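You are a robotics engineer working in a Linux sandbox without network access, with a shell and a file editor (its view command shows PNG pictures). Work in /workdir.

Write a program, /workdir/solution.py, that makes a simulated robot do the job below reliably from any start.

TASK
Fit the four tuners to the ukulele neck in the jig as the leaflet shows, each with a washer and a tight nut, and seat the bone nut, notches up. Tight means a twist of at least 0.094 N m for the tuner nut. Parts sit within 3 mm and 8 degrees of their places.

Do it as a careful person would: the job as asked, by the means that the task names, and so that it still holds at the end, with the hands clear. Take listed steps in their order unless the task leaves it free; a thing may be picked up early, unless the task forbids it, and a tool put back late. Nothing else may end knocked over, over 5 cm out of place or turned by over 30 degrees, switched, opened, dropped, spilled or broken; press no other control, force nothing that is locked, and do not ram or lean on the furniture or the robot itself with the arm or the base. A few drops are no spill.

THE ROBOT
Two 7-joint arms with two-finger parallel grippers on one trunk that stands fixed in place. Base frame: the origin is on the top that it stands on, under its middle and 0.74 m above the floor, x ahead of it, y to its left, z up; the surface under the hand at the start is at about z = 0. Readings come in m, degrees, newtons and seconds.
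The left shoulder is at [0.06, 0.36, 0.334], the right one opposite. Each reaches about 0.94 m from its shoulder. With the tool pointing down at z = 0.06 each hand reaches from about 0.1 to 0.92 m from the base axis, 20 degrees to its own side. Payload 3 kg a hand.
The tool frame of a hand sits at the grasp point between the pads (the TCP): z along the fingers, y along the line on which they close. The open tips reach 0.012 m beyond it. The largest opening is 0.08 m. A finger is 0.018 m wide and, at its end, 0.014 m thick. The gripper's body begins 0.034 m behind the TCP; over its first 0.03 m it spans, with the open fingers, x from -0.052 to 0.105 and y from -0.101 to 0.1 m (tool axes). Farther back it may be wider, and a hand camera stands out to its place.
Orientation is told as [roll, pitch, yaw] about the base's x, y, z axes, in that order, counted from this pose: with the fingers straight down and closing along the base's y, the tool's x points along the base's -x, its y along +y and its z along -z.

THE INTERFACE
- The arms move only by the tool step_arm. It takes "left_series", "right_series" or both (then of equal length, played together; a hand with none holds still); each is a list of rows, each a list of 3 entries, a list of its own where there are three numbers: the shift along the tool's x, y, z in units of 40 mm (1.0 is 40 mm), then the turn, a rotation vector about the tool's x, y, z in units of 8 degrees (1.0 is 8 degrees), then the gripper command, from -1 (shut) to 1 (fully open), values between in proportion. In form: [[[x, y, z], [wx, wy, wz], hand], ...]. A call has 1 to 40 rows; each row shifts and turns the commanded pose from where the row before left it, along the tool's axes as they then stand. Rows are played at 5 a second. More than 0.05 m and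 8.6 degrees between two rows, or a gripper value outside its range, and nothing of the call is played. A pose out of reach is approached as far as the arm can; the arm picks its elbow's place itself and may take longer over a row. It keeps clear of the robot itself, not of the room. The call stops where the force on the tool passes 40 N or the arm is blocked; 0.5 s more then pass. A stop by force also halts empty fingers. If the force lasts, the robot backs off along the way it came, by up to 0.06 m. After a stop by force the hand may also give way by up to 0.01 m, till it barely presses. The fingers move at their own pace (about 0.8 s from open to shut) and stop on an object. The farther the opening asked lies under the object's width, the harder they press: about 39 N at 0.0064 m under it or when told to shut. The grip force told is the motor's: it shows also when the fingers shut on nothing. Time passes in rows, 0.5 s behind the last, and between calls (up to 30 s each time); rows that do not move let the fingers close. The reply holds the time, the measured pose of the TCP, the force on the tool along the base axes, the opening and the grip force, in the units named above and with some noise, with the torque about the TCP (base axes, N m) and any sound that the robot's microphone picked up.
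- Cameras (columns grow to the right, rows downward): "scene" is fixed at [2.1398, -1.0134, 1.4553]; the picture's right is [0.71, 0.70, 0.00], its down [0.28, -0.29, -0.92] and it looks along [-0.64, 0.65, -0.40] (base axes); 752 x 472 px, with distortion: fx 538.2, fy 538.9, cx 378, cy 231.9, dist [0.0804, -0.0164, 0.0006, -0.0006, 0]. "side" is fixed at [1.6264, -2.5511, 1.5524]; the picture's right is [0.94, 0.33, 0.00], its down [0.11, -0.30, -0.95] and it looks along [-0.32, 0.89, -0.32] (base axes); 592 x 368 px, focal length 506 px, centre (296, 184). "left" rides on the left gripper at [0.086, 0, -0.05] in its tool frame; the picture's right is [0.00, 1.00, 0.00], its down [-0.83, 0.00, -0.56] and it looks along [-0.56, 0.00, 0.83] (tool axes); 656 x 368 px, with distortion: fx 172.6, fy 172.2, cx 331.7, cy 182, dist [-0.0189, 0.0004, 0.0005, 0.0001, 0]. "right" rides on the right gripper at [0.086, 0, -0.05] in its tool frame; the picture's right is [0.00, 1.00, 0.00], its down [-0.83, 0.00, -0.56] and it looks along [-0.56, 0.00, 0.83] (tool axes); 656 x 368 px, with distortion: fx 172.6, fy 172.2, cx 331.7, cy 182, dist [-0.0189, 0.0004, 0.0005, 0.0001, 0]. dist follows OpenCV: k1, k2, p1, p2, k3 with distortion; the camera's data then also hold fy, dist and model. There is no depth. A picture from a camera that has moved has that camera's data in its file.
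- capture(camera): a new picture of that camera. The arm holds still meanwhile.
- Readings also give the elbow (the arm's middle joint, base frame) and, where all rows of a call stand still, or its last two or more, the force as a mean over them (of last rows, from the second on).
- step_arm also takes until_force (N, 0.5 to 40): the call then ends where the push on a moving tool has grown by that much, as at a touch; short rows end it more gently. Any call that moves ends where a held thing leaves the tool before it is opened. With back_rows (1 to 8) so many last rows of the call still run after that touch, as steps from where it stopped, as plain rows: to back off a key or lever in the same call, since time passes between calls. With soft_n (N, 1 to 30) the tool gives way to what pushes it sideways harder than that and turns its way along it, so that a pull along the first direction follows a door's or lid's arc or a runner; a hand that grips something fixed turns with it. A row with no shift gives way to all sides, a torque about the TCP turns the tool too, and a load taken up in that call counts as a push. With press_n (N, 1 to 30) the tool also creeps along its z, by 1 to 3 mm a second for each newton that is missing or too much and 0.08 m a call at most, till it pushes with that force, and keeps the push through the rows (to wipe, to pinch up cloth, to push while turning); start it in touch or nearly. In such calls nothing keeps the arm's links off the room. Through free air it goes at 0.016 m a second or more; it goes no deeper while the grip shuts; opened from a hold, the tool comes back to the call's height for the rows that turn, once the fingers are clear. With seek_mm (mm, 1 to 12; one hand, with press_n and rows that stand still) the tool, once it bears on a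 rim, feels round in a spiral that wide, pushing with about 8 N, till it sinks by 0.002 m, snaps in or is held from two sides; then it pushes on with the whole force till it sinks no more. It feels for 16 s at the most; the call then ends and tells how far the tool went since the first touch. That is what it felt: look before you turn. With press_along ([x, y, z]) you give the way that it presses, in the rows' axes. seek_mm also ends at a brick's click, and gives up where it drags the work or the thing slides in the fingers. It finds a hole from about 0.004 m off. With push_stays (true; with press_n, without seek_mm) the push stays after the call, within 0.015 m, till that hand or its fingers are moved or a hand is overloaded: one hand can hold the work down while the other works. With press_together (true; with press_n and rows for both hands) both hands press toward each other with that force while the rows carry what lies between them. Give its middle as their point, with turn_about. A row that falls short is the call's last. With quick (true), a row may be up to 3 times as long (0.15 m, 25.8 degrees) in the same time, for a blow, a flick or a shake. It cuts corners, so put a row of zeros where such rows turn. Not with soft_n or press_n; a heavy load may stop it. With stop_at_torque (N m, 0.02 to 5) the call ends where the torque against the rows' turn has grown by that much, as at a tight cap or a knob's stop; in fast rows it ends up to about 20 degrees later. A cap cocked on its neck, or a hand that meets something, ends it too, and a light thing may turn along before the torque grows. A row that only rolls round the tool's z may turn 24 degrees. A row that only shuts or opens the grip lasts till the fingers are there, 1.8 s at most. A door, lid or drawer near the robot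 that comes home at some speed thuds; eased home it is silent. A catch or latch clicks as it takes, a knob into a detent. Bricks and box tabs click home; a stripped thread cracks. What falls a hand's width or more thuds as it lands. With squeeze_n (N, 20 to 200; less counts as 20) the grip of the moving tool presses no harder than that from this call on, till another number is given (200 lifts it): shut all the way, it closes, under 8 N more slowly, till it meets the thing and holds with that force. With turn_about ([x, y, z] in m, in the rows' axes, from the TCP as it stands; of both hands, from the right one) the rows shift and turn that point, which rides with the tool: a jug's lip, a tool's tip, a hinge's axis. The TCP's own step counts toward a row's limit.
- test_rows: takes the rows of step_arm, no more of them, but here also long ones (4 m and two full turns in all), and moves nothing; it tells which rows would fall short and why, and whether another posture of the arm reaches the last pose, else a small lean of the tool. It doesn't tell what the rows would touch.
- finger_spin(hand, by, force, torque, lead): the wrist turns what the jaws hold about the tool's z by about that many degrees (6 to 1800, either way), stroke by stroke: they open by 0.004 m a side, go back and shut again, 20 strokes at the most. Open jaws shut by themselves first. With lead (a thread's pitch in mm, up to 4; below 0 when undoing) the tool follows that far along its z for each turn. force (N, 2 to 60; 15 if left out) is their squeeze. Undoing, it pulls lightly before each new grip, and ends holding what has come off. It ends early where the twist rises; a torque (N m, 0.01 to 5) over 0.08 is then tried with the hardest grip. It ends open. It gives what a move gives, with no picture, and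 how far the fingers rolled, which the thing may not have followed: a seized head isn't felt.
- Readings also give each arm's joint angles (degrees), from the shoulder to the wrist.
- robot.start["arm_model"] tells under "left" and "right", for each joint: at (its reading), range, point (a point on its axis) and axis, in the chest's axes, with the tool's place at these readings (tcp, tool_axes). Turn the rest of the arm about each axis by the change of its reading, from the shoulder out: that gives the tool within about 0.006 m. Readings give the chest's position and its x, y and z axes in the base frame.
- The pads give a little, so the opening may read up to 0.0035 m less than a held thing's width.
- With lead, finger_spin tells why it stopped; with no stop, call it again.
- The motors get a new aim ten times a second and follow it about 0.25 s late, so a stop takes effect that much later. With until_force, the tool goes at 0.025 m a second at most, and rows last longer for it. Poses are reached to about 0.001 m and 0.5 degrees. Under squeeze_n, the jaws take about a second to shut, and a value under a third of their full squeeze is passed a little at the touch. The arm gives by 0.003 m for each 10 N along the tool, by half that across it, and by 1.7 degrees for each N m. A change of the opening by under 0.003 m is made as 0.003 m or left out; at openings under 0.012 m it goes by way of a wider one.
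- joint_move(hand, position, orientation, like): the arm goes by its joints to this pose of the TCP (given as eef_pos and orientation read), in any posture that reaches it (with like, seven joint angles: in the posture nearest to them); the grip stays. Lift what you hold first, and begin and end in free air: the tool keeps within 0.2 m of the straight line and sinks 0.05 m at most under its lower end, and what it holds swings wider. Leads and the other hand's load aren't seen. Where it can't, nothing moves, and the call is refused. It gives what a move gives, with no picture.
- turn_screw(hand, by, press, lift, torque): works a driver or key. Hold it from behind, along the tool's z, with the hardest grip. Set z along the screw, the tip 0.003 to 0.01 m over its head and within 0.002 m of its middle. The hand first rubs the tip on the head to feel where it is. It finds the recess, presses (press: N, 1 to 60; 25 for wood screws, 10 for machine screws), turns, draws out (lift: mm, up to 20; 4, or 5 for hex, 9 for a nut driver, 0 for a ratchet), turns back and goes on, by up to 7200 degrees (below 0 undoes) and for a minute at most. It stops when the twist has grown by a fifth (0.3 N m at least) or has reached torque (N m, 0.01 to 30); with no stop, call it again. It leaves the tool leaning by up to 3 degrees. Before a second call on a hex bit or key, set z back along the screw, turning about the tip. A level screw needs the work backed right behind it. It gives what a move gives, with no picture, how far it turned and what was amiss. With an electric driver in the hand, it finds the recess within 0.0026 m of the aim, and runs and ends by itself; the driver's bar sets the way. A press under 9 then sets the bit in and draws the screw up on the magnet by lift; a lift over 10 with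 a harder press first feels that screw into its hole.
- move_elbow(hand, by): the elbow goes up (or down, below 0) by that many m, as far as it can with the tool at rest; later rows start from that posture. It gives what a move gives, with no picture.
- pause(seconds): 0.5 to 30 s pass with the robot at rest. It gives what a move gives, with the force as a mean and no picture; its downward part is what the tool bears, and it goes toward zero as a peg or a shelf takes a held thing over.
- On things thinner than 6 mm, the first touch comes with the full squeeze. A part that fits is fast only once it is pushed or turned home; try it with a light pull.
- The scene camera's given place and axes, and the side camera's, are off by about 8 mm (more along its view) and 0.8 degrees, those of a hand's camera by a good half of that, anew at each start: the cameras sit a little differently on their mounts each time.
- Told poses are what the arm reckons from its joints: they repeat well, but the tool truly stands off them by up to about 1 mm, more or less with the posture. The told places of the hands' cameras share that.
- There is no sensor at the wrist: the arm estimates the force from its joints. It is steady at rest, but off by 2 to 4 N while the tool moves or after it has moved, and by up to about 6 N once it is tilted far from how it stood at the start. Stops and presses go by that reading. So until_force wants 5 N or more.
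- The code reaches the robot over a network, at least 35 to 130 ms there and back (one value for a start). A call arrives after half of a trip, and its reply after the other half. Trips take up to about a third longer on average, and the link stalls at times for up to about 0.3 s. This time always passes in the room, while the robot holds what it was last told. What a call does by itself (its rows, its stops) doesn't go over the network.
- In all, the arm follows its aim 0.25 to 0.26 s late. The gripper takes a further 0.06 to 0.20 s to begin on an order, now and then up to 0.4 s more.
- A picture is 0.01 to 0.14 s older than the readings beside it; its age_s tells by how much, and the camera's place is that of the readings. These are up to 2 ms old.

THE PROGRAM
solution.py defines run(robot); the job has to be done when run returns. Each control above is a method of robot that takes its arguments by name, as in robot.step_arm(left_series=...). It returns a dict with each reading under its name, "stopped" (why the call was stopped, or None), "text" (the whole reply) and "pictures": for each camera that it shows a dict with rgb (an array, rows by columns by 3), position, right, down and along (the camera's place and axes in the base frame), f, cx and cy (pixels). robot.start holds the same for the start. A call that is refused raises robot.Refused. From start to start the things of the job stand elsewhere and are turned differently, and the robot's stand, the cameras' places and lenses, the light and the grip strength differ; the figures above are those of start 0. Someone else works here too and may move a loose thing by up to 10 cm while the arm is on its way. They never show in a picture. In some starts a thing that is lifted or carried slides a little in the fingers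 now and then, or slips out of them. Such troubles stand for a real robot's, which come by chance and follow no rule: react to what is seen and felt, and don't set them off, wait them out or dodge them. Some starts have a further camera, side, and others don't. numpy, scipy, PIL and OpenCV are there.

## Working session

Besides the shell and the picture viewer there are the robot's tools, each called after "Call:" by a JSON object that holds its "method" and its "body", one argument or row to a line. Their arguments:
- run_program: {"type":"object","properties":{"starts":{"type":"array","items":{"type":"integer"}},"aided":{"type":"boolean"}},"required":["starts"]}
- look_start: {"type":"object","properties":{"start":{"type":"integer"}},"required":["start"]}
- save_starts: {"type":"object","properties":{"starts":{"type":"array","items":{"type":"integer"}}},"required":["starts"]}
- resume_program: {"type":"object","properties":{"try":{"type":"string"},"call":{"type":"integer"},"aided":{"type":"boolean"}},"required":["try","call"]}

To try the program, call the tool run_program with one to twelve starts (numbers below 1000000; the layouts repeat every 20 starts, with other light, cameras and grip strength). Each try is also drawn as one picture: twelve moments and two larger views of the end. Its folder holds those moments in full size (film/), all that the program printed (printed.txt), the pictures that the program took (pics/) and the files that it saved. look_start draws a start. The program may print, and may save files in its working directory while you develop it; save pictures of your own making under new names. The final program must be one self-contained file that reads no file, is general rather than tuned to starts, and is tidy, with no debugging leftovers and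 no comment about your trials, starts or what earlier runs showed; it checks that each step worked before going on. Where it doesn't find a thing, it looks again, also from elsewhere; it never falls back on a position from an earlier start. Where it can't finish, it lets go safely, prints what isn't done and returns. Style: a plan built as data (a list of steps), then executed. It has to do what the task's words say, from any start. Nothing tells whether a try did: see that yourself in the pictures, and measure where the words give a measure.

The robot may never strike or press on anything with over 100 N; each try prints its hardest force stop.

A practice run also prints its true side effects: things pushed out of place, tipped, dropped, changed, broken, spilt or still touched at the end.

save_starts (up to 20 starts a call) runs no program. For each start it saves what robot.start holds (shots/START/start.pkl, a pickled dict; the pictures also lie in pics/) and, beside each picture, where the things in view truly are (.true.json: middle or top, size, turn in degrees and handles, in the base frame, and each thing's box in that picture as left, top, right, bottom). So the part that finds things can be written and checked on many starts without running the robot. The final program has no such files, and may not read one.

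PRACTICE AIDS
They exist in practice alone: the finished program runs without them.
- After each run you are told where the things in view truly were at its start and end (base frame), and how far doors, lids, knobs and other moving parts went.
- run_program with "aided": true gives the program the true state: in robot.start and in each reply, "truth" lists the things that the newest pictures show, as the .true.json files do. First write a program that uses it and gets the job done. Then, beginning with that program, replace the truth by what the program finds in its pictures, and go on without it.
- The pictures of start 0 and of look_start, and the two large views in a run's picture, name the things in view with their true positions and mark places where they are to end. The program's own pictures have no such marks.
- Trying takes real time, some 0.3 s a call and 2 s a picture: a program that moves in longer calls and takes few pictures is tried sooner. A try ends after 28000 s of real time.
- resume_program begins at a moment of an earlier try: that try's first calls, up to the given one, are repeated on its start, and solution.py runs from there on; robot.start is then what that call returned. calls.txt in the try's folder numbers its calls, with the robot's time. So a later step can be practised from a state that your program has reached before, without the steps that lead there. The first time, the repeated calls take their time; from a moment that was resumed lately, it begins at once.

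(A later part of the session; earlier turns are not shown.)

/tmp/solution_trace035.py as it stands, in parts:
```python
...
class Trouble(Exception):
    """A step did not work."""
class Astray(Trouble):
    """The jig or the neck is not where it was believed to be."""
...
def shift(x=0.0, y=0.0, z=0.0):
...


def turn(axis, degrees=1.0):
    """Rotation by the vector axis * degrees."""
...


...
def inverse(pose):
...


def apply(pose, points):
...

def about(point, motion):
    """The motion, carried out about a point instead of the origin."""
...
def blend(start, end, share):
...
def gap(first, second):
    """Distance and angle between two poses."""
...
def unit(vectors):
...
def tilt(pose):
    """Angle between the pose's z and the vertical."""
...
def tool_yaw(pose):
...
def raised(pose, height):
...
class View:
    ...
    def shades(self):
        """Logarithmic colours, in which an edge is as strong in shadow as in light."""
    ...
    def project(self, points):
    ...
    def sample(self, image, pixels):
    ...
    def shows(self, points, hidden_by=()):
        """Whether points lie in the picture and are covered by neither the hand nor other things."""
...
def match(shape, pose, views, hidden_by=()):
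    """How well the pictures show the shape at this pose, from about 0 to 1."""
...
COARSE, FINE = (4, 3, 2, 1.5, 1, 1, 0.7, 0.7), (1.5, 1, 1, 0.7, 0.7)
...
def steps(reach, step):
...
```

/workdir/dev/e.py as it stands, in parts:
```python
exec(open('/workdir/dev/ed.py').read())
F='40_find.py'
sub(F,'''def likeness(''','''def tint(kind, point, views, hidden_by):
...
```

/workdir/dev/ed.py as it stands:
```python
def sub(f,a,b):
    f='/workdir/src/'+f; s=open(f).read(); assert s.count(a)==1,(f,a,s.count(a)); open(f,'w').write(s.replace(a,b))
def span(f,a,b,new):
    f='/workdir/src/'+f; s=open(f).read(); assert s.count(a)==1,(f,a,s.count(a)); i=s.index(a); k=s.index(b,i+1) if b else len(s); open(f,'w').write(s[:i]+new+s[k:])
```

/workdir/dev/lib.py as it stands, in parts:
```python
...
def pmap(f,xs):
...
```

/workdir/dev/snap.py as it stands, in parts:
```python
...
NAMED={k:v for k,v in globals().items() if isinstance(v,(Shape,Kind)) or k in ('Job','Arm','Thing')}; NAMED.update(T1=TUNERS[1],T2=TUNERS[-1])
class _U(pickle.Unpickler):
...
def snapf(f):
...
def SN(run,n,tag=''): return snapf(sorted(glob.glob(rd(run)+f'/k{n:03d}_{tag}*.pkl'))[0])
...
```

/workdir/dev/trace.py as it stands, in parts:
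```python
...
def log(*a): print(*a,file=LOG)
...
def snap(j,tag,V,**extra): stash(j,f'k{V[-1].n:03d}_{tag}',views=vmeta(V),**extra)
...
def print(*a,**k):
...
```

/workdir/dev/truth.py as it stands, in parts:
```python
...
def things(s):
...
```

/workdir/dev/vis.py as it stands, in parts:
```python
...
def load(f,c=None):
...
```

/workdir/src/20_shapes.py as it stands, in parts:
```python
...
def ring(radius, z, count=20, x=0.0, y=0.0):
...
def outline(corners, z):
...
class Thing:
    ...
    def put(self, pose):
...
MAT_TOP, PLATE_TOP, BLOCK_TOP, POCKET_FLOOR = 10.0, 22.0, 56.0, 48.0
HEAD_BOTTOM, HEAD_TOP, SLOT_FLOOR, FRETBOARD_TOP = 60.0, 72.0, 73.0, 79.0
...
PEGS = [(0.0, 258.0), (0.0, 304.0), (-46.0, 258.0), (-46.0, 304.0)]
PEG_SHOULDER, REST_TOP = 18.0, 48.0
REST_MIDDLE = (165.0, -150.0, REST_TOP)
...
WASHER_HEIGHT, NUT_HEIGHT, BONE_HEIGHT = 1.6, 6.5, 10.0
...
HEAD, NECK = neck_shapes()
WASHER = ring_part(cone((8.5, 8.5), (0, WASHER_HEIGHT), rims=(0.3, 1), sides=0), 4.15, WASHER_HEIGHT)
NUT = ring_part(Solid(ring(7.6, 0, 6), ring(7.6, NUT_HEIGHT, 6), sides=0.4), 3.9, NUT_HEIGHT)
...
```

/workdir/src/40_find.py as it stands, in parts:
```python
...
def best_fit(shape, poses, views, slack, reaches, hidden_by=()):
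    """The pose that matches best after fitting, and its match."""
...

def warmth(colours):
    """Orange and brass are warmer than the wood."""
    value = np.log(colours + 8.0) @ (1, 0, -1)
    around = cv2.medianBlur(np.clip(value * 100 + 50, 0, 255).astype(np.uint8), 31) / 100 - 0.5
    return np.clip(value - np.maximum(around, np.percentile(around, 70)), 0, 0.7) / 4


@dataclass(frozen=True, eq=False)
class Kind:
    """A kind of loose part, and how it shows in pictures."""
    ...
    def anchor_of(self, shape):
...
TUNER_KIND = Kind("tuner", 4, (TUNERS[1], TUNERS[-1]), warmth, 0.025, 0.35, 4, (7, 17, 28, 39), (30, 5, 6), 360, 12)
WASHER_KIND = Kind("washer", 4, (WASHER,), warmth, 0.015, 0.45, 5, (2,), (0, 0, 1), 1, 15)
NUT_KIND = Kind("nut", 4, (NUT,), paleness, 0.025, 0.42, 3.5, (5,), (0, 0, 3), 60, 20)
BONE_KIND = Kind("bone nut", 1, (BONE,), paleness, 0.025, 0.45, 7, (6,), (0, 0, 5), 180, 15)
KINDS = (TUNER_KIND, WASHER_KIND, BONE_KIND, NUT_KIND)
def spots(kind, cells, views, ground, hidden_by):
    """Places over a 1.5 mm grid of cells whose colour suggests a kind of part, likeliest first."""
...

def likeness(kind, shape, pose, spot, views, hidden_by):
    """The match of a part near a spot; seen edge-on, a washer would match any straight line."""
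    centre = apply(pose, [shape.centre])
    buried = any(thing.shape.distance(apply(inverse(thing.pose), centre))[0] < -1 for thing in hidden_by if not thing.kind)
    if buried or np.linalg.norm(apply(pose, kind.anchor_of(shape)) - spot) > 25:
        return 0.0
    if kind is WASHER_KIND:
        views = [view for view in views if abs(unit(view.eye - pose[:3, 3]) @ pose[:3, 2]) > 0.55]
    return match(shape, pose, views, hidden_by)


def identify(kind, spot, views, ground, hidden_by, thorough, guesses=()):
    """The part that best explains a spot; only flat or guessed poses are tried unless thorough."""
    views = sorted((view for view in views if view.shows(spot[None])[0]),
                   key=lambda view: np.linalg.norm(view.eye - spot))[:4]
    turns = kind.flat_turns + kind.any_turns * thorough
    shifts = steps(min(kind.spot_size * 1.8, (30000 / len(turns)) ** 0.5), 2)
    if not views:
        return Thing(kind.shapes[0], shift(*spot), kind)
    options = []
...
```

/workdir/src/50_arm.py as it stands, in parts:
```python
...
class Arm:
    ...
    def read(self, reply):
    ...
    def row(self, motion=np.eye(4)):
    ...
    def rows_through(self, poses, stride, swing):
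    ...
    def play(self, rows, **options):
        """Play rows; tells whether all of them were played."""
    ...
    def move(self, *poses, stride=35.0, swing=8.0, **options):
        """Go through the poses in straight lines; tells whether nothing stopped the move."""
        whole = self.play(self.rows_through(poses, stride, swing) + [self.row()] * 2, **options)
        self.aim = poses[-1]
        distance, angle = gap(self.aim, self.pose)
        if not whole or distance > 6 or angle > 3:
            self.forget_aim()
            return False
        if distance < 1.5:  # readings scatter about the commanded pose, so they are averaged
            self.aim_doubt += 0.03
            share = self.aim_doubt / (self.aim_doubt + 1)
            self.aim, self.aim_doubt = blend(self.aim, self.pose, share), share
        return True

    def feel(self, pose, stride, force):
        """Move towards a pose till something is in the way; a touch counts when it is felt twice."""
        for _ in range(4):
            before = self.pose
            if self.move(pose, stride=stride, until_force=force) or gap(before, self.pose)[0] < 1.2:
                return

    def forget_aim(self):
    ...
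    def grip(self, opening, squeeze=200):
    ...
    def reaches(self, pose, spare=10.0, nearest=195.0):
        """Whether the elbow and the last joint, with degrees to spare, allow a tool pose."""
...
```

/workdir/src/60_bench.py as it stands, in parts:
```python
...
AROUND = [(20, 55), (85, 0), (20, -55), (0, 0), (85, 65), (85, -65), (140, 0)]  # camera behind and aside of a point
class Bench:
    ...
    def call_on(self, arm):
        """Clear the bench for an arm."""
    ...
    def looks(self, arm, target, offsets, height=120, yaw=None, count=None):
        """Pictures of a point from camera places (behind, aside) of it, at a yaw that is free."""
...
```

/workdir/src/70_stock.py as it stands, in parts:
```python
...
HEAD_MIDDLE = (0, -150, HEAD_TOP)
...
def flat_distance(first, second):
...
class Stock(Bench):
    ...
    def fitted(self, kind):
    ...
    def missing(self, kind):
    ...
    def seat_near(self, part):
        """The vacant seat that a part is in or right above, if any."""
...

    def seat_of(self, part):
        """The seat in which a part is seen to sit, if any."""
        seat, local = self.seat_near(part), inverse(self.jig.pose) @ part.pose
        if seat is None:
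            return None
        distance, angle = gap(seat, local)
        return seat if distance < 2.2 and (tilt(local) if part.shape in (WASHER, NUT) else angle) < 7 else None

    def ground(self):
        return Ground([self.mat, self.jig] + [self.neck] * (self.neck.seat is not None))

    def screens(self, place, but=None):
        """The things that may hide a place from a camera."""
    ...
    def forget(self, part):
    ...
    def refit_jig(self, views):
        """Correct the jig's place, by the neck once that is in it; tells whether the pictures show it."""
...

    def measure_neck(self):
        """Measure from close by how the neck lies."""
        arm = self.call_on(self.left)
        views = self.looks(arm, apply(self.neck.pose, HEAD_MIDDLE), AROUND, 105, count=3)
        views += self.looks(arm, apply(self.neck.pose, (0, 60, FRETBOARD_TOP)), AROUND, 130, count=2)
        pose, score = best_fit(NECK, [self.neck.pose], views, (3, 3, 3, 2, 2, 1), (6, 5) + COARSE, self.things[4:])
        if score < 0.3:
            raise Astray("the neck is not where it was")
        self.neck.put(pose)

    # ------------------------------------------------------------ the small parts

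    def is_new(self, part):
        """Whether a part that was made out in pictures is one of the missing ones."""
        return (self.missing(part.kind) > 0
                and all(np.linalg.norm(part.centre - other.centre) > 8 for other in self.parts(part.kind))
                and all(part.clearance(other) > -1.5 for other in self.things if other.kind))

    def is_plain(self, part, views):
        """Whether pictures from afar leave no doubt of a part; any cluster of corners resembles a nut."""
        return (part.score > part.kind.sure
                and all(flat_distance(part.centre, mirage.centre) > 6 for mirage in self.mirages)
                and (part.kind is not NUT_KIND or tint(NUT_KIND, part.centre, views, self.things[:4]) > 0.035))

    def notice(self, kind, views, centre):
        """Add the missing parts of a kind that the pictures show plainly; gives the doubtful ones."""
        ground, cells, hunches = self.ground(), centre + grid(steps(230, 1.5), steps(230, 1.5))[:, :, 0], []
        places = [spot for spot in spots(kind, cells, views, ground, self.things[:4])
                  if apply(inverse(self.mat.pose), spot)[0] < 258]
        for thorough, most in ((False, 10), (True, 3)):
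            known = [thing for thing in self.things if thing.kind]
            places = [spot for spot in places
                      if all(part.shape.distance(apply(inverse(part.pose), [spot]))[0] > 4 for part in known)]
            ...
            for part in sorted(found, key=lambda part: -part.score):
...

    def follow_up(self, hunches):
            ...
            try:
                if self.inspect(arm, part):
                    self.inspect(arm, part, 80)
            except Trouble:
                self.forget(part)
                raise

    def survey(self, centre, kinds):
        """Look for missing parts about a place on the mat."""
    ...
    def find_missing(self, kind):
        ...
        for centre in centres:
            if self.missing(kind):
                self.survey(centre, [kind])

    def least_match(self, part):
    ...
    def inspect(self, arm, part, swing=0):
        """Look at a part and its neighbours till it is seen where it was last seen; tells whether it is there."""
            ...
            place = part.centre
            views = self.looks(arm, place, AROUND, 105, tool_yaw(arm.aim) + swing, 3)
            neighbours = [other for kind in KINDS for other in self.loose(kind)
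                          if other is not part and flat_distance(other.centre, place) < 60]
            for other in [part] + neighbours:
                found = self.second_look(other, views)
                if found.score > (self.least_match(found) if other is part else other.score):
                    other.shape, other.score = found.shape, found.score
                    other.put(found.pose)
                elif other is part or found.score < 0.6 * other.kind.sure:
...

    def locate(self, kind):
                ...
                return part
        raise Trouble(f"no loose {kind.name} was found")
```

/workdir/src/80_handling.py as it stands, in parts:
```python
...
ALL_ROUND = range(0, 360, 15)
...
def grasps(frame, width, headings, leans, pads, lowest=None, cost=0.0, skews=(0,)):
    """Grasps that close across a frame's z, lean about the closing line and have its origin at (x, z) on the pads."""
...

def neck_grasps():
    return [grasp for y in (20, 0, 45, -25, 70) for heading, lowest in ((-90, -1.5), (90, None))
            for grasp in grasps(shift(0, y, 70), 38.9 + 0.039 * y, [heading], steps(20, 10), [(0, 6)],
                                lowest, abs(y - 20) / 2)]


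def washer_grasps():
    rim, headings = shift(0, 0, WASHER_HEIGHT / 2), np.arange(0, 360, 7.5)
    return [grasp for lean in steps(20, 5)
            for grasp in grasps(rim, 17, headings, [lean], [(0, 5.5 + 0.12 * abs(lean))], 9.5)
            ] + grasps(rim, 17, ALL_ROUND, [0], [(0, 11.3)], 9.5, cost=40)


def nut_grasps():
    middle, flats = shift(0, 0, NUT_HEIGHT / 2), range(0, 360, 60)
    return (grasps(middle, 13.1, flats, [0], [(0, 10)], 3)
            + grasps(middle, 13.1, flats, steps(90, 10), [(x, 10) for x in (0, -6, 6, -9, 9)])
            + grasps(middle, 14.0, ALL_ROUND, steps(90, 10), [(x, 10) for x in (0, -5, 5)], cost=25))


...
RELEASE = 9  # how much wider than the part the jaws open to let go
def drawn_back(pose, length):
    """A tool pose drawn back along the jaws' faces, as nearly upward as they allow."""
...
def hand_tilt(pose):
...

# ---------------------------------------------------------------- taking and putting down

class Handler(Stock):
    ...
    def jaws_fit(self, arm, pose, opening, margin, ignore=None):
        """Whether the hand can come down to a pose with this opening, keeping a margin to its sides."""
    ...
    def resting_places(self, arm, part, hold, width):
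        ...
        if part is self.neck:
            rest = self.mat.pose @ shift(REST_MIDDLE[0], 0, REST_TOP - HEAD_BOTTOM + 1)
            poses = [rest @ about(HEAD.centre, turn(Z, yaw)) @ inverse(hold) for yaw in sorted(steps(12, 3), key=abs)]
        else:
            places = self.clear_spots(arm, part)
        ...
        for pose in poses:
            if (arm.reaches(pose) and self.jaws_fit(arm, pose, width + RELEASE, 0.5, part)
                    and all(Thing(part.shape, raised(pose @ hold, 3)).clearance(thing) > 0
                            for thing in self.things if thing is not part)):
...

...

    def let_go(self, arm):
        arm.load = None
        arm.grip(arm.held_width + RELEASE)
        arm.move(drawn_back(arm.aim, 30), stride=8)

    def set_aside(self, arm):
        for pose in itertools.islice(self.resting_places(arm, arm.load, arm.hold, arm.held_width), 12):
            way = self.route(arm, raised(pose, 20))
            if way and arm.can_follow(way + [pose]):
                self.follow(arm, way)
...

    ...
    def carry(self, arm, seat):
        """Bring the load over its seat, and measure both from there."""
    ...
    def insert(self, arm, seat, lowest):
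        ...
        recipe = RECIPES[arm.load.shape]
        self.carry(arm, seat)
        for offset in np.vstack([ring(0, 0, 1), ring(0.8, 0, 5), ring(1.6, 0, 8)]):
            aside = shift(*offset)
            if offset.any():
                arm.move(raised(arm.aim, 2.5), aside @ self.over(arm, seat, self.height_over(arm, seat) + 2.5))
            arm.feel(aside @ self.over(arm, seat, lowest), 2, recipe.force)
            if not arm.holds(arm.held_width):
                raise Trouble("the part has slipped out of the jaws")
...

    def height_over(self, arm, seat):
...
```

```bash
cd /workdir; cat > /tmp/a.py <<'E'
exec(open('/workdir/dev/snap.py').read())
import re
def colour(pose,V,hid):
    out=[]
    for v in V:
        pts=apply(pose,ring(6.3,0.8,16)); ok=v.shows(pts,hid)
        if ok.sum()<5: continue
        s=v.sample(v.shades,v.project(pts[ok])[None])[0]
        out.append([np.median(s[:,1]-s[:,2]),np.median(s[:,0]-s[:,1])])
    return np.array(out).reshape(-1,2)
def one(d):
    L=open(d+'/log.txt').read().split('\n'); R=[]; seen=set()
    for f in sorted(glob.glob(d+'/k*_look*.pkl')):
        n,i=map(int,re.findall(r'k(\d+)_look(\d+)',f)[0])
        j=_U(open(f,'rb')).load()['job']; p=j.things[i]
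        if p.kind is not WASHER_KIND: continue
        ls=[l for l in L if l.startswith(f'  look {n} washer')]
        if not ls: continue
        loc=(inverse(j.jig.pose)@p.pose)[:3,3]
        l=min(ls,key=lambda l:np.linalg.norm(np.array(re.findall(r'\(([^)]*)\)',l)[0].split(),float)-loc))
        tr=re.findall(r'true\+([\d.]+)',l); true=bool(tr) and float(tr[0])<3
        key=(tuple((loc/8).round()),true)
        if key in seen: continue
        seen.add(key)
        j,V=snapf(f); c=colour(p.pose,V,j.screens(p.centre,p))
        if len(c): R.append((true,*np.median(c,0),c[:,0].max(),loc))
    return d.split('start')[1],R
for s,R in pmap(one,[d for d in sorted(glob.glob('/workdir/runs/037_*'))]):
    print(s,'T',' '.join('%.2f/%.2f'%r[1:3] for r in R if r[0])); 
    if any(not r[0] for r in R): print('   F',' '.join('%.2f/%.2f'%r[1:3] for r in R if not r[0]))
E
OMP_NUM_THREADS=1 python3 /tmp/a.py
```

```text
11 T 
13 T 
14 T 
16 T 
17 T 
18 T 
2 T 
4 T 
5 T 
7 T 
8 T 
9 T 
```

```bash
cd /workdir; ls runs/037_start16 | grep look | head -5; cat > /tmp/b.py <<'E'
exec(open('/workdir/dev/snap.py').read())
j,V=SN('037_start16',127,'look'); print([ (t.kind.name if t.kind else None, t.kind is WASHER_KIND) for t in j.things]); print(NAMED['WASHER_KIND'] is WASHER_KIND, [k for k in NAMED])
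E
python3 /tmp/b.py
```

```text
k016_look4.pkl
k016_look9.pkl
k019_look4.pkl
k019_look7.pkl
k019_look8.pkl
[(None, False), (None, False), (None, False), (None, False), ('washer', True), ('bone nut', False), ('nut', False), ('nut', False), ('nut', False), ('nut', False), ('tuner', False), ('tuner', False), ('tuner', False), ('tuner', False), ('washer', True)]
True ['Thing', 'HAND', 'FOREARM', 'LEAFLET', 'MAT', 'JIG', 'HEAD', 'NECK', 'WASHER', 'NUT', 'BONE', 'TUNER_KIND', 'WASHER_KIND', 'NUT_KIND', 'BONE_KIND', 'Arm', 'Job', 'T1', 'T2']
```

```bash
cd /workdir; sed -i 's/j,V=snapf(f); c=colour/j,V=snapf(f); p=j.things[i]; c=colour/' /tmp/a.py; OMP_NUM_THREADS=1 python3 /tmp/a.py
```

```text
11 T 0.60/0.11 0.09/0.00 0.69/0.19 0.61/0.22 0.68/0.22 0.58/0.24 0.63/0.23 0.61/0.23
13 T 0.60/0.26 0.59/0.28 0.54/0.23 0.52/0.28 0.53/0.26 0.48/0.29 0.51/0.29 0.50/0.27
14 T 
16 T 0.60/0.18 0.32/0.15 0.54/0.27 0.32/0.09 0.56/0.27 0.47/0.27
   F 0.10/-0.14 0.24/0.12 0.15/-0.17 0.25/0.17 0.13/-0.15 0.31/0.23 0.22/0.30 0.28/0.15 0.31/0.18 0.30/0.16 0.25/0.19 0.17/-0.10 0.31/0.23 0.28/0.19 0.29/0.20 0.31/0.16 0.31/0.23 0.18/-0.19 0.29/0.19 0.34/0.18 0.24/0.19 0.23/0.18 0.30/0.18 0.32/0.19 0.15/-0.19
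17 T 0.54/0.23 0.53/0.24 0.48/0.23 0.46/0.23 0.44/0.22 0.49/0.23 0.47/0.22
   F 0.26/0.16 0.17/-0.03 0.12/-0.12 0.21/0.16 0.12/0.29 0.17/-0.07 0.23/0.19 0.19/0.16 0.15/0.13 0.18/0.13 0.32/0.19 0.14/-0.11 0.16/0.13 0.18/-0.10 0.09/-0.24 0.14/0.11
18 T 0.68/0.25 0.57/0.19 0.66/0.25 0.58/0.25 0.53/0.26 0.53/0.26 0.61/0.27 0.56/0.26
2 T 0.50/0.25 0.58/0.26 0.51/0.24 0.62/0.27 0.53/0.28 0.53/0.26 0.59/0.27 0.56/0.27
   F 0.56/0.26
4 T 0.61/0.27 0.55/0.26 0.61/0.27 0.61/0.29 0.61/0.29 0.56/0.27 0.64/0.29 0.62/0.28
   F 0.50/0.24
5 T 0.38/0.10 0.51/0.28 0.40/0.28 0.47/0.30 0.53/0.26 0.52/0.30 0.60/0.28 0.62/0.28
7 T 0.64/0.17 0.61/0.23 0.56/0.20 0.64/0.20 0.62/0.20 0.63/0.20 0.59/0.20 0.55/0.22
8 T 0.20/0.08 0.55/0.24 0.50/0.21 0.51/0.29 0.51/0.28 0.53/0.29 0.59/0.29 0.54/0.29
9 T 
```

```bash
cd /workdir; python3 - <<'E'
s=open('/tmp/a.py').read()
s=s.replace("out.append([np.median(s[:,1]-s[:,2]),np.median(s[:,0]-s[:,1])])","y=(v.shades[...,1]-v.shades[...,2])[v.open_pixels>0][::7]; out.append([np.percentile(s[:,1]-s[:,2],60),np.percentile(s[:,1]-s[:,2],60)-np.percentile(y,85)])")
s=s.replace("R.append((true,*np.median(c,0),c[:,0].max(),loc))","R.append((true,*c.max(0),loc))")
open('/tmp/a.py','w').write(s)
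E
OMP_NUM_THREADS=1 python3 /tmp/a.py
```

```text
11 T 0.68/0.36 0.69/0.42 0.70/0.46 0.69/0.43 0.70/0.46 0.64/0.38 0.68/0.41 0.70/0.42
13 T 0.64/0.37 0.69/0.43 0.56/0.29 0.66/0.39 0.67/0.39 0.69/0.40 0.67/0.39 0.51/0.22
14 T 
16 T 0.69/0.36 0.56/0.30 0.68/0.42 0.69/0.43 0.68/0.42 0.53/0.24
   F 0.13/-0.12 0.29/0.02 0.17/-0.06 0.28/-0.01 0.16/-0.10 0.33/0.05 0.30/0.00 0.33/0.08 0.39/0.09 0.31/0.01 0.27/-0.02 0.27/0.00 0.33/0.05 0.29/0.00 0.33/0.04 0.37/0.05 0.32/0.04 0.18/-0.12 0.31/-0.00 0.35/0.03 0.26/0.00 0.25/0.00 0.35/0.04 0.34/0.06 0.16/-0.09
17 T 0.66/0.41 0.68/0.43 0.53/0.29 0.70/0.45 0.49/0.25 0.61/0.36 0.65/0.41
   F 0.30/0.03 0.27/0.00 0.30/0.03 0.26/0.01 0.12/-0.14 0.24/-0.02 0.25/0.03 0.21/0.02 0.16/-0.09 0.23/0.02 0.33/0.07 0.17/-0.06 0.20/-0.04 0.19/-0.04 0.10/-0.11 0.15/-0.07
18 T 0.70/0.43 0.65/0.38 0.67/0.40 0.61/0.33 0.65/0.38 0.55/0.26 0.70/0.42 0.62/0.33
2 T 0.68/0.42 0.64/0.38 0.58/0.32 0.73/0.46 0.72/0.47 0.59/0.32 0.63/0.35 0.72/0.44
   F 0.57/0.30
4 T 0.71/0.45 0.64/0.38 0.68/0.42 0.69/0.42 0.71/0.43 0.61/0.34 0.73/0.44 0.71/0.42
   F 0.58/0.31
5 T 0.53/0.24 0.66/0.35 0.54/0.25 0.71/0.41 0.58/0.28 0.55/0.23 0.71/0.41 0.73/0.42
7 T 0.73/0.47 0.71/0.46 0.65/0.39 0.68/0.40 0.66/0.39 0.70/0.41 0.63/0.33 0.63/0.33
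8 T 0.55/0.26 0.69/0.38 0.70/0.39 0.74/0.45 0.58/0.28 0.62/0.32 0.75/0.45 0.69/0.38
9 T 
```

```bash
cd /workdir; for d in runs/035_* runs/037_*; do grep -n "left the tool" $d/log.txt | cut -d: -f1 | while read n; do echo "${d##*/} $(head -$n $d/log.txt | grep -E '^  look|neck at' | tail -4 | grep -m1 -E "$(head -$n $d/log.txt | grep '  take' | tail -1 | awk '{print $3}')" | sed -E 's/ y.*//; s/  look [0-9]+//' | cut -c1-40) | $(tail -n +$n $d/log.txt | grep -m1 forget | sed -E 's/ y.*//; s/  forget//') | $(tail -n +$n $d/log.txt | grep -m1 -E 'noticed|hunch' | sed -E 's/  (noticed [0-9]+|hunch)//')"; done; done
```

```text
035_start0  tuner (177.7 -246.2 10.0) |  |  tuner- (152.8 -331.5 10.0) y-64 t0 s0.65 true+1.4
035_start0  tuner- (-19.4 -126.9 47.8) |  |  tuner- (-10.6 -253.0 10.0) y-173 t0 s0.64 true+1.0
035_start0  washer (-46.5 258.1 18.0) |  |  washer (29.6 -112.8 72.0) y-17 t0 s0.65 true+0.4
035_start0  washer (-19.5 -173.9 72.0) |  |  washer (-12.2 -138.3 72.0) y4 t0 s0.66 true+0.5
035_start1  bone nut (115.0 356.5 10.0) |  |  nut (76.9 -139.9 10.0) y33 t0 s0.76 true+0.8
035_start10  nut (1.3 275.4 10.0) |  |  nut (7.0 399.4 0.0) y1 t0 s0.63 true+0.8
037_start11  tuner (36.7 -233.2 10.0) |  tuner- (-6.0 -270.9 67.0) |  tuner- (-2.7 -272.0 10.0) y119 t0 s0.59 true+1.3
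037_start11  nut (-13.0 368.5 0.0) |  nut (115.4 -172.3 109.2) |  nut (116.9 -131.9 10.0) y12 t0 s0.77 true+0.5
037_start11  nut (211.4 330.4 10.0) |  nut (114.7 73.2 83.7) |  nut (115.9 120.9 10.0) y3 t0 s0.70 true+0.4
037_start17  tuner- (148.8 -239.2 10.0) |  tuner (18.3 -286.9 60.2) |  tuner (17.5 -297.1 10.0) y24 t0 s0.59 true+1.0
037_start17  tuner (19.9 -127.2 47.7) |  tuner- (67.0 -441.8 24.6) |  tuner- (68.4 -439.7 0.0) y-169 t0 s0.49 true+0.9
037_start17  washer (-46.5 258.4 18.0) |  washer (115.7 227.4 36.7) |  washer (-26.9 187.8 38.6) y10 t14 s0.38 true+320.4
037_start4  tuner- (16.7 -284.4 10.0) |  tuner- (-18.8 -265.7 73.3) |  tuner- (-13.3 -268.4 10.0) y163 t0 s0.61 true+1.5
037_start4  nut (-33.9 274.3 10.0) |  nut (114.6 41.8 86.0) |  nut (114.0 90.5 10.0) y-1 t0 s0.67 true+0.4
037_start4  nut (-76.4 266.4 10.0) |  nut (115.1 264.6 61.3) |  nut (111.7 266.8 10.0) y68 t0 s0.70 true+0.9
037_start5   neck at 67 (224.4 12.2 -43.8) (6.0 0.6 |  nut (98.2 353.8 10.0) |  nut (65.0 307.8 10.0) y37 t0 s0.72 true+0.8
037_start5  nut (53.7 253.2 10.0) |  nut (114.9 2.8 91.1) |  nut (114.6 51.8 10.0) y56 t0 s0.74 true+0.8
037_start9  tuner- (-19.7 -127.3 47.7) |  tuner- (-39.0 -329.9 51.7) |  tuner- (-43.2 -342.4 10.0) y79 t0 s0.57 true+1.1
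037_start9   neck at 83 (164.7 0.1 -11.6) (-0.0 -0. |  | 
```

```bash
cd /workdir; cat dev/deadzone.py dev/fake.py dev/plan_test.py
```

```text
exec(open('/workdir/dev/fake.py').read())
import sys
kind=KN[sys.argv[1]]
XS=(-100,-72,-50,-30,0,30,50,70,90,110,130); YS=(-250,-222,-190,-150,-110,-60,40,130,195,225)
def one(xy):
    j=fake_job(0); j.things=j.things[:4]; j.neck.seat=np.eye(4)
    for sh in TUNERS.values():
        for s in SEATS[sh]: t=Thing(sh,s,TUNER_KIND); t.seat=s; j.things.append(t)
    j.move_jig(j.jig.pose)
    p=j.jig.pose@shift(*xy)@turn(Z,17); G=Ground([j.mat,j.jig]+[j.neck]*(xy[0]==0))
    p=raised(p,G.under(p[:3,3])); part=Thing(kind.shapes[0],p,kind)
    if min(part.clearance(t) for t in j.things)<-1: return ' #'
    j.things.append(part); r=next(j.takings(part,lambda a,g:g.cost if a is j.arms_for(part.centre)[0] else None),None)
    return ' X' if r is None else '%2d'%(hand_tilt(p@r[1].pose)//10)
R=pmap(one,[(x,y) for y in YS for x in XS])
print('    ',*['%4d'%x for x in XS])
for i,y in enumerate(YS): print('%4d'%y,*['  '+r for r in R[i*len(XS):(i+1)*len(XS)]])
exec(open('/workdir/dev/lib.py').read())
START=pickle.load(open('/workdir/shots/0/start.pkl','rb'))
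PARTS=pickle.load(open('/workdir/data/parts.pkl','rb'))
KN={k.name:k for k in KINDS}
class FakeRobot:
    start=START
    class Refused(Exception): pass
    def test_rows(self,**k): return {}
def fake_move(self,*poses,**k):
    self.aim=self.pose=poses[-1]; self.opening=self.held_width if self.load else self.asked_opening
    if self.load: self.load.put(self.pose@self.hold)
    return True
def fake_job(s):
    Arm.move=fake_move; Arm.look=lambda self:None; Arm.grip=lambda self,o,q=0:setattr(self,'asked_opening',o); Arm.holds=lambda self,w:True
    Job.check_still_there=Job.check_hold=Job.refit_jig=Job.find_missing=lambda *a,**k:True
    j=Job(FakeRobot()); b,T=BIG(s); j.things=[T[3],T[2],T[0],T[1]]; j.mat,j.leaflet,j.jig,j.neck=j.things
    for k,side,pose,*r in PARTS[s]:
        if k=='washer': continue
        kind=KN[k]; sh=kind.shapes[side<0]
        if kind is NUT_KIND and tilt(pose)>90: pose=pose@about(NUT.centre,turn(Y,180))
        j.things.append(Thing(sh,pose,kind,.5))
    for x,y in PEGS: j.things.append(Thing(WASHER,j.mat.pose@shift(x,y,18),WASHER_KIND,.8))
    return j
def nm(j,t): return t.kind.name if t.kind else {MAT:'mat',JIG:'jig',NECK:'neck',LEAFLET:'leaf'}[t.shape]
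def worst(j,arm,pose,opening):
    mv=dict(fing=Thing(finger_shape(round(opening)),pose),hand=Thing(HAND,pose),fore=arm.forearm(pose))
    return min([(round(float(m.low[2]),1),k,'table') for k,m in mv.items()]+[(round(float(m.clearance(t)),1),k,nm(j,t)) for k,m in mv.items() for t in j.things])
def why(j,part,arm,fits=False,n=6):
    out=[]
    for g in RECIPES[part.shape].grasps:
        p=part.pose@g.pose
        if hand_tilt(p)<50 and (g.lowest is not None or not fits):
            w=min(worst(j,arm,p,g.width+5),worst(j,arm,p,g.width+2),worst(j,arm,drawn_back(p,10),g.width+5))
            out.append((w,arm.reaches(p,3),f'tilt {hand_tilt(p):.0f} yaw {tool_yaw(p):.0f} w{g.width} wr {np.linalg.norm(arm.wrist(p)[0]-arm.shoulder):.0f} j7 {arm.wrist(p)[1]:.0f}'))
    for r in (True,False):
        for o in sorted([o for o in out if o[1]==r],reverse=True)[:n]: print('  ',o)
def whyroute(j,arm,end):
    start=arm.aim; tight=[(p[:3,3],j.room(arm,p)-1) for p in (start,end)]; print('   from',start[:3,3],round(tool_yaw(start)),'to',end[:3,3],round(tool_yaw(end)),round(hand_tilt(end)),[round(t[1],1) for t in tight])
    for way in list(j.ways(arm,start,end))[::3]:
        for p in between([start]+way,12,7):
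            need=min([9.]+[r+.2*np.linalg.norm(p[:3,3]-q) for q,r in tight])
            if not(arm.reaches(p,0) or np.linalg.norm(p[:3,3]-start[:3,3])<40) or j.room(arm,p)<need:
                print('    ',p[:3,3].round(),round(tool_yaw(p)),'wr',round(np.linalg.norm(arm.wrist(p)[0]-arm.shoulder)),round(arm.wrist(p)[1]),worst(j,arm,p,arm.asked_opening),round(j.room(arm,p),1),round(need,1)); break
exec(open('/workdir/dev/fake.py').read())
import sys
def one(s):
    j=fake_job(s); txt=f'{s}:'; t00=time.time()
    j.clear_hands()
    take0=Job.take
    def take(self,arm,part,grasp,opening):
        p=part.pose@grasp.pose; r=take0(self,arm,part,grasp,opening); self.last=f'{arm.name[0]}{hand_tilt(p):.0f}'+('' if opening-grasp.width>13.9 else f'/w{opening-grasp.width:.0f}')+('' if r else '!'); self.fails+=not r; return r
    j.take=take.__get__(j)
    for part in j.parts(TUNER_KIND)+[j.neck]+j.parts(WASHER_KIND)+j.parts(NUT_KIND)+j.parts(BONE_KIND):
        txt+=' '+(part.kind.name[0].upper() if part.kind else 'K'); j.fails=0; t0=time.time()
        try:
            if part is j.neck:
                j.last=''; j.inspect=lambda *a:True; j.make_room(); txt+='{'+j.last+'}' if j.last else ''
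            for k in range(3):
                t=j.take_to_fit(part)
                if t: break
                t1=tilt(part.pose); j.rearrange(part); txt+=f'[{j.last} t{t1:.0f}>{tilt(part.pose):.0f}]'
                if part.kind and tilt(part.pose)<30: c=part.centre; p=about(c,onto(part.pose[:3,2],Z))@part.pose; part.put(raised(p,j.ground().under(c)-p[2,3]))
            else: txt+='NONE'; continue
            arm,grasp,seat=t; txt+=j.last if j.last[1:]!='0' else ''
            ways=[]; r0=Job.route
            def route(a,e): w=r0(j,a,e); ways.append('x' if w is None else '^' if max(p[2,3] for p in w)>max(e[2,3],a.aim[2,3])+3 else '-'); return w
            j.route=route
            if part.kind: j.carry(arm,seat)
            del j.route; txt+=''.join(ways[:-1])
            arm.move(j.over(arm,seat,max(0,grasp.lowest))); j.let_go(arm); part.seat=seat; j.move_jig(j.jig.pose)
        except Trouble as e:
            txt+=f'<{e}>'; j.left.load=j.right.load=None
        if j.fails: txt+=f'(f{j.fails})'
        if time.time()-t0>8: txt+=f'({time.time()-t0:.0f}s)'
    print(txt,round(time.time()-t00),flush=True)
pmap(one,eval(sys.argv[1]))
```

```bash
cd /workdir; python3 - <<'E'
exec(open('/workdir/dev/ed.py').read())
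# 1 aim
span('50_arm.py','''        whole = self.play(self.rows_through(poses, stride, swing)''','    def feel(','''        whole = self.play(self.rows_through(poses, stride, swing) + [self.row()] * 2, **options)
        self.aim_doubt += 0.03 + (gap(self.aim, poses[-1])[0] / 250) ** 2
        self.aim = poses[-1]
        distance, angle = gap(self.aim, self.pose)
        if not whole or distance > 1.5 + 4 * ("until_force" in options):
            self.forget_aim()
        elif distance < 1.5:  # readings scatter about the commanded pose, so they are averaged
            share = self.aim_doubt / (self.aim_doubt + 1)
            self.aim, self.aim_doubt = blend(self.aim, self.pose, share), share
        return whole and distance < 12 and angle < 4

''')
# 2 colours
span('40_find.py','def warmth(colours):','@dataclass(frozen=True, eq=False)\nclass Kind','''def beyond_wood(value):
    around = cv2.medianBlur(np.clip(value * 100 + 50, 0, 255).astype(np.uint8), 31) / 100 - 0.5
    return np.clip(value - np.maximum(around, np.percentile(around, 70)), 0, 0.7) / 4


def warmth(colours):
    """The orange knobs are warmer than the wood."""
    return beyond_wood(np.log(colours + 8.0) @ (1, 0, -1))


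def yellowness(colours):
    """Brass is yellower than the wood, the mat and the neck."""
    red, green, blue = np.log(colours + 8.0).transpose(2, 0, 1)
    return beyond_wood(green - blue - 2 * np.maximum(0, red - green - 0.45))


''')
sub('40_find.py','(WASHER,), warmth, 0.015, 0.45, 5, (2,),','(WASHER,), yellowness, 0.008, 0.4, 5, (2, 8),')
span('40_find.py','def likeness(','def identify(','''def is_brass(shape, pose, views, hidden_by):
    """Whether the face of a ring is much yellower than the wood in any picture."""
    points = apply(pose, ring(5.8, shape.centre[2] + shape.half[2] - 0.5, 16))
    for view in views:
        shown, yellow = view.shows(points, hidden_by), view.shades[..., 1] - view.shades[..., 2]
        if shown.sum() > 4 and (np.percentile(view.sample(yellow, view.project(points[None, shown])), 60)
                                > np.percentile(yellow[view.open_pixels > 0][::7], 85) + 0.15):
            return True
    return False


def likeness(kind, shape, pose, spot, views, hidden_by):
    """The match of a part near a spot, if it can lie there and is of the right metal."""
    centre = apply(pose, [shape.centre])
    buried = any(thing.shape.distance(apply(inverse(thing.pose), centre))[0] < -1 for thing in hidden_by if not thing.kind)
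    if buried or np.linalg.norm(apply(pose, kind.anchor_of(shape)) - spot) > 25:
        return 0.0
    if shape in (WASHER, NUT) and is_brass(shape, pose, views, hidden_by) != (shape is WASHER):
        return 0.0
    return match(shape, pose, views, hidden_by)


''')
E
cat > /tmp/a.py <<'E'
exec(open('/workdir/dev/snap.py').read())
import re
def brass(shape,pose,V,hid):
    points = apply(pose, ring(5.8, shape.centre[2] + shape.half[2] - 0.5, 16)); o=[]
    for view in V:
        shown, yellow = view.shows(points, hid), view.shades[..., 1] - view.shades[..., 2]
        if shown.sum() > 4: o.append(np.percentile(view.sample(yellow, view.project(points[None, shown])), 60)- np.percentile(yellow[view.open_pixels > 0][::7], 85))
    return max(o,default=9)
def one(d):
    R=[];seen=set()
    for f in sorted(glob.glob(d+'/k*_look*.pkl')):
        n,i=map(int,re.findall(r'k(\d+)_look(\d+)',f)[0])
        p=_U(open(f,'rb')).load()['job'].things[i]
        if p.kind is NUT_KIND and tuple((p.centre/8).round()) not in seen:
            seen.add(tuple((p.centre/8).round())); j,V=snapf(f); p=j.things[i]; R.append('%.2f'%brass(NUT,p.pose,V,j.screens(p.centre,p)))
    f=sorted(glob.glob(d+'/k*_jig.pkl'))
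    for f in f[-1:]:
        j,V=snapf(f); R+=['post%.2f'%brass(NUT,p.pose,V,j.screens(p.centre,p)) for p in j.fitted(NUT_KIND)]
    return d.split('start')[1],R
for s,R in pmap(one,[d for d in sorted(glob.glob('/workdir/runs/037_*'))]): print(s,*R)
E
OMP_NUM_THREADS=1 python3 /tmp/a.py
```

```text
11 0.11 0.07 -0.04 -0.09 -0.14 -0.12 -0.20 -0.22 -0.09 post-0.07
13 -0.15 -0.13 -0.10 -0.07 -0.09 -0.12 post-0.14 post-0.12 post-0.12 post-0.12
14
16 0.02 -0.11 -0.15 0.32
17 -0.16 -0.11
18 -0.15 -0.08 -0.16 -0.10 -0.14 -0.13 post-0.15 post-0.13 post-0.13 post-0.11
2 -0.17 -0.15 -0.17 -0.17 -0.15 post-0.12 post-0.12 post-0.20 post-0.14
4 -0.14 -0.13 -0.13 -0.22 -0.16 -0.14 -0.18 post-0.17 post-0.16 post-0.17 post-0.20
5 -0.14 -0.10 -0.09 -0.11 -0.06 -0.17 -0.11 -0.13 post-0.16 post-0.17 post-0.18 post-0.17
7 -0.18 -0.07 -0.15 -0.07 -0.11 post-0.08 post-0.06 post-0.08 post-0.09
8 -0.16 -0.14 -0.11 -0.17 -0.13 post-0.13 post-0.13 post-0.14 post-0.12
9
```

```bash
cd /workdir; python3 - <<'E'
exec(open('/workdir/dev/ed.py').read())
F='70_stock.py'
span(F,'    def seat_of(self, part):','    def ground(self):','''    def seat_of(self, part):
        """The seat in which a part is seen to sit, if any."""
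        seat, local = self.seat_near(part), inverse(self.jig.pose) @ part.pose
        if seat is None:
            return None
        distance, angle = gap(seat, local)
        if part.shape is WASHER:  # its post keeps it in place, and its shine blurs its tilt
            return seat if distance < 3 and tilt(local) < 15 else None
        return seat if distance < 2.2 and angle < 7 else None

''')
span(F,'    def measure_neck(self):','    # ------------------------------------------------------------ the small parts','''    def measure_neck(self):
        """Measure from close by how the neck lies."""
        arm = self.call_on(self.left)
        views = self.looks(arm, apply(self.neck.pose, HEAD_MIDDLE), AROUND, 105, count=3)
        views += self.looks(arm, apply(self.neck.pose, (0, 60, FRETBOARD_TOP)), AROUND, 130, count=2)
        poses = [self.neck.pose @ about(HEAD.centre, turn(Y, roll)) for roll in (0, -10, 10)]
        pose, score = best_fit(NECK, poses, views, (3, 3, 3, 2, 2, 1), (6, 5) + COARSE, self.things[4:])
        if score < 0.3:
            raise Astray("the neck is not where it was")
        self.neck.put(pose)

''')
sub(F,'''        return (part.score > part.kind.sure
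''','''        return (part.score > part.kind.sure + 0.1 * (tilt(part.pose) > 15)
''')
sub(F,'''        places = [spot for spot in spots(kind, cells, views, ground, self.things[:4])
                  if apply(inverse(self.mat.pose), spot)[0] < 258]
''','''        pegs = apply(self.mat.pose, outline(PEGS, PEG_SHOULDER + 1)) if kind is WASHER_KIND else []
        places = [spot for spot in [*pegs, *spots(kind, cells, views, ground, self.things[:4])]
                  if -150 < apply(inverse(self.mat.pose), spot)[0] < 258 and flat_distance(spot, centre) < 330]
''')
sub(F,'''            try:
                if self.inspect(arm, part):
                    self.inspect(arm, part, 80)
            except Trouble:
                self.forget(part)
                raise
''','''            if self.inspect(arm, part):
                self.inspect(arm, part, 80)
''')
sub(F,'''            if self.missing(kind):
                self.survey(centre, [kind])
''','''            if self.missing(kind):
                self.survey(centre, sorted(KINDS, key=lambda other: other is not kind)[:4 if self.swing else 1])
''')
sub(F,'''            views = self.looks(arm, place, AROUND, 105, tool_yaw(arm.aim) + swing, 3)
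''','''            try:
                views = self.looks(arm, place, AROUND, 105, tool_yaw(arm.aim) + swing, 3)
            except Trouble:
                self.forget(part)
                raise
            if self.seat_near(part) is not None:
                self.refit_jig(views)
''')
sub(F,'''        raise Trouble(f"no loose {kind.name} was found")''','''        self.things = [thing for thing in self.things if thing.kind is None or thing.seat is not None]
        raise Trouble(f"no loose {kind.name} was found")  # it may have been taken for another part''')
F='80_handling.py'
span(F,'def neck_grasps():','def nut_grasps():','''def neck_grasps():
    found = []
    for y in (20, 0, 45, -25, 70):
        middle, width, leans, cost = shift(0, y, 70), 38.9 + 0.039 * y, steps(20, 10), abs(y - 20) / 2
        found += grasps(middle, width, [-90], leans, [(0, 6)], -1.5, cost)
        for roll, span, pad in ((0, width, 6), (-90, 20, 4), (90, 20, 4), (180, width, 8)):
            found += grasps(middle @ turn(Y, roll), span, (-90, 90), leans, [(0, pad)], None, cost, steps(20, 10))
    return found


def washer_grasps():
    rim, headings = shift(0, 0, WASHER_HEIGHT / 2), np.arange(0, 360, 7.5)
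    return ([grasp for lean in steps(20, 5)
             for grasp in grasps(rim, 17, headings, [lean], [(0, 5.5 + 0.12 * abs(lean))], 9.5)]
            + grasps(rim, 17, ALL_ROUND, [0], [(0, 11.3)], 9.5, cost=40)
            + grasps(rim, 17, ALL_ROUND, steps(90, 10), [(0, 9.5), (-8.3, 11.7), (8.3, 11.7)], cost=40))


''')
sub(F,'''            rest = self.mat.pose @ shift(REST_MIDDLE[0], 0, REST_TOP - HEAD_BOTTOM + 1)
            poses = [rest @ about(HEAD.centre, turn(Z, yaw)) @ inverse(hold) for yaw in sorted(steps(12, 3), key=abs)]
''','''            poses = [self.mat.pose @ on_rest(roll, yaw) @ inverse(hold)
                     for roll in sorted(steps(140, 4), key=abs) for yaw in sorted(steps(12, 4), key=abs)]
''')
sub(F,'''            if (arm.reaches(pose) and self.jaws_fit(arm, pose, width + RELEASE, 0.5, part)
''','''            if (hand_tilt(pose) < 60 and arm.reaches(pose) and self.jaws_fit(arm, pose, width + RELEASE, 0.5, part)
''')
sub(F,'''# ---------------------------------------------------------------- taking and putting down
''','''def on_rest(roll, yaw):
    """The neck's pose on the mat with its head just above the rest."""
    rolled = turn(Y, roll) @ shift(*-HEAD.centre)
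    head, heel = (apply(rolled, NECK.corners[end * NECK.corners[:, 1] > 100])[:, 2].min() for end in (-1, 1))
    pitch = np.degrees(np.arctan2(MAT_TOP - heel - REST_TOP + head, 315))
    return shift(*REST_MIDDLE) @ shift(0, 0, 1 - head) @ turn(Z, yaw) @ turn(X, pitch) @ rolled


# ---------------------------------------------------------------- taking and putting down
''')
span(F,'    def let_go(self, arm):','    def set_aside(','''    def let_go(self, arm):
        """Open the jaws and draw back; a neck that stands aslant is rolled on by drawing aside first."""
        part, arm.load = arm.load, None
        arm.grip(arm.held_width + RELEASE)
        if part is self.neck and tilt(part.pose) > 25:
            arm.move(shift(*40 * unit(-arm.aim[:3, 2] * (1, 1, 0)) + 10 * Z) @ arm.aim, stride=3, until_force=20)
        arm.move(drawn_back(arm.aim, 30), stride=8)

''')
sub(F,'''        self.carry(arm, seat)
        for offset in''','''        self.carry(arm, seat)
        if arm.load.kind is BONE_KIND:
            self.meet_fretboard(arm, seat)
            arm.feel(raised(arm.aim, lowest - self.height_over(arm, seat)), 2, recipe.force)
            if self.height_over(arm, seat) < recipe.entered:
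                return
        for offset in''')
E
sed -n '/def insert/,$p' src/80_handling.py
```

```text
    def insert(self, arm, seat, lowest):
        """Lower the load into its seat, trying small offsets while it lands on a rim."""
        recipe = RECIPES[arm.load.shape]
        self.carry(arm, seat)
        if arm.load.kind is BONE_KIND:
            self.meet_fretboard(arm, seat)
            arm.feel(raised(arm.aim, lowest - self.height_over(arm, seat)), 2, recipe.force)
            if self.height_over(arm, seat) < recipe.entered:
                return
        for offset in np.vstack([ring(0, 0, 1), ring(0.8, 0, 5), ring(1.6, 0, 8)]):
            aside = shift(*offset)
            if offset.any():
                arm.move(raised(arm.aim, 2.5), aside @ self.over(arm, seat, self.height_over(arm, seat) + 2.5))
            arm.feel(aside @ self.over(arm, seat, lowest), 2, recipe.force)
            if not arm.holds(arm.held_width):
                raise Trouble("the part has slipped out of the jaws")
            if self.height_over(arm, seat) < recipe.entered:
                return
        raise Trouble("the part does not go into its place")

    def height_over(self, arm, seat):
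        return arm.pose[2, 3] - self.over(arm, seat, 0)[2, 3]
```

```bash
cd /workdir; for d in runs/035_* runs/037_*; do echo "${d##*/} $(sed -n '/seat the bone nut call/,$p' $d/log.txt | grep -E 'tap|look.*bone' | sed -E 's/ +tap //; s/ +look [0-9]+ bone nut / L/; s/ s0.*//' | tr '\n' ' ' | cut -c1-200)"; done | grep L
```

```text
035_start0  L(81.0 346.0 10.0) y113 t0 (0.3 -0.5 1.3) free  L(-0.1 -88.0 72.3) y-90 t1 
035_start10  L(127.2 393.9 0.0) y131 t0 (1.6 -1.2 2.4) free (2.2 -0.3 0.0) free  L(1.4 -87.9 73.0) y-90 t0 
035_start15  L(-80.2 321.1 10.0) y145 t0 (-0.4 -0.2 1.1) free  L(0.2 -88.5 73.0) y90 t0 
035_start17  L(222.9 364.4 2.5) y-146 t90  L(222.9 364.1 2.5) y175 t90  L(96.4 277.0 12.5) y62 t90  L(96.0 276.3 12.5) y90 t90  L(83.7 267.0 12.5) y-65 t90  L(67.1 265.1 12.5) y139 t90  L(70.3 255.2 12.5) y-92 t9
035_start6  L(111.1 326.8 10.0) y24 t0 (1.1 0.2 1.9) free  L(1.8 -87.8 73.0) y-89 t0 
037_start13  L(58.6 364.8 6.6) y3 t25  L(57.7 365.0 6.6) y1 t24 (-0.6 -0.0 3.1) (0.5 0.1 4.8) (-0.1 0.5 5.2) (-1.2 0.6 4.9) (-0.9 -0.2 2.9) (-0.3 -0.7 2.5) (0.6 0.1 2.5) (1.1 0.8 5.0) (-0.4 1.4 5.0) (-1.6 0.9 5.0
037_start18  L(117.7 355.2 10.0) y52 t0 (0.2 -0.2 0.9)  L(0.6 -88.7 73.0) y-90 t0 
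037_start2  L(178.1 249.7 10.0) y50 t0 (-0.6 -0.1 0.9)  L(-0.2 -88.2 73.0) y-90 t0 
037_start4  L(73.1 367.8 6.7) y-135 t27  L(73.0 367.6 6.3) y-135 t27 (-0.2 0.1 1.9)  L(0.2 -88.3 73.0) y90 t0 
037_start5  L(-18.5 394.9 -0.6) y46 t13 (0.8 0.3 1.6)  L(-0.6 -88.1 73.0) y-91 t0 
037_start7  L(-63.5 344.1 10.0) y149 t0 (-0.3 -0.6 2.0)  L(-0.3 -90.8 74.8) y90 t33  L(0.6 -92.3 78.6) y96 t75  L(45.0 -274.3 10.0) y74 t0 (0.3 -0.3 2.4) (1.2 0.9 2.2) (0.4 1.2 1.7)  L(1.1 -86.0 74.1) y90 t8  L(
037_start8  L(-80.2 375.0 -0.6) y152 t3  L(-79.4 375.3 0.0) y152 t0 (0.4 -0.2 1.7)  L(-0.2 -88.5 73.0) y90 t0 
```

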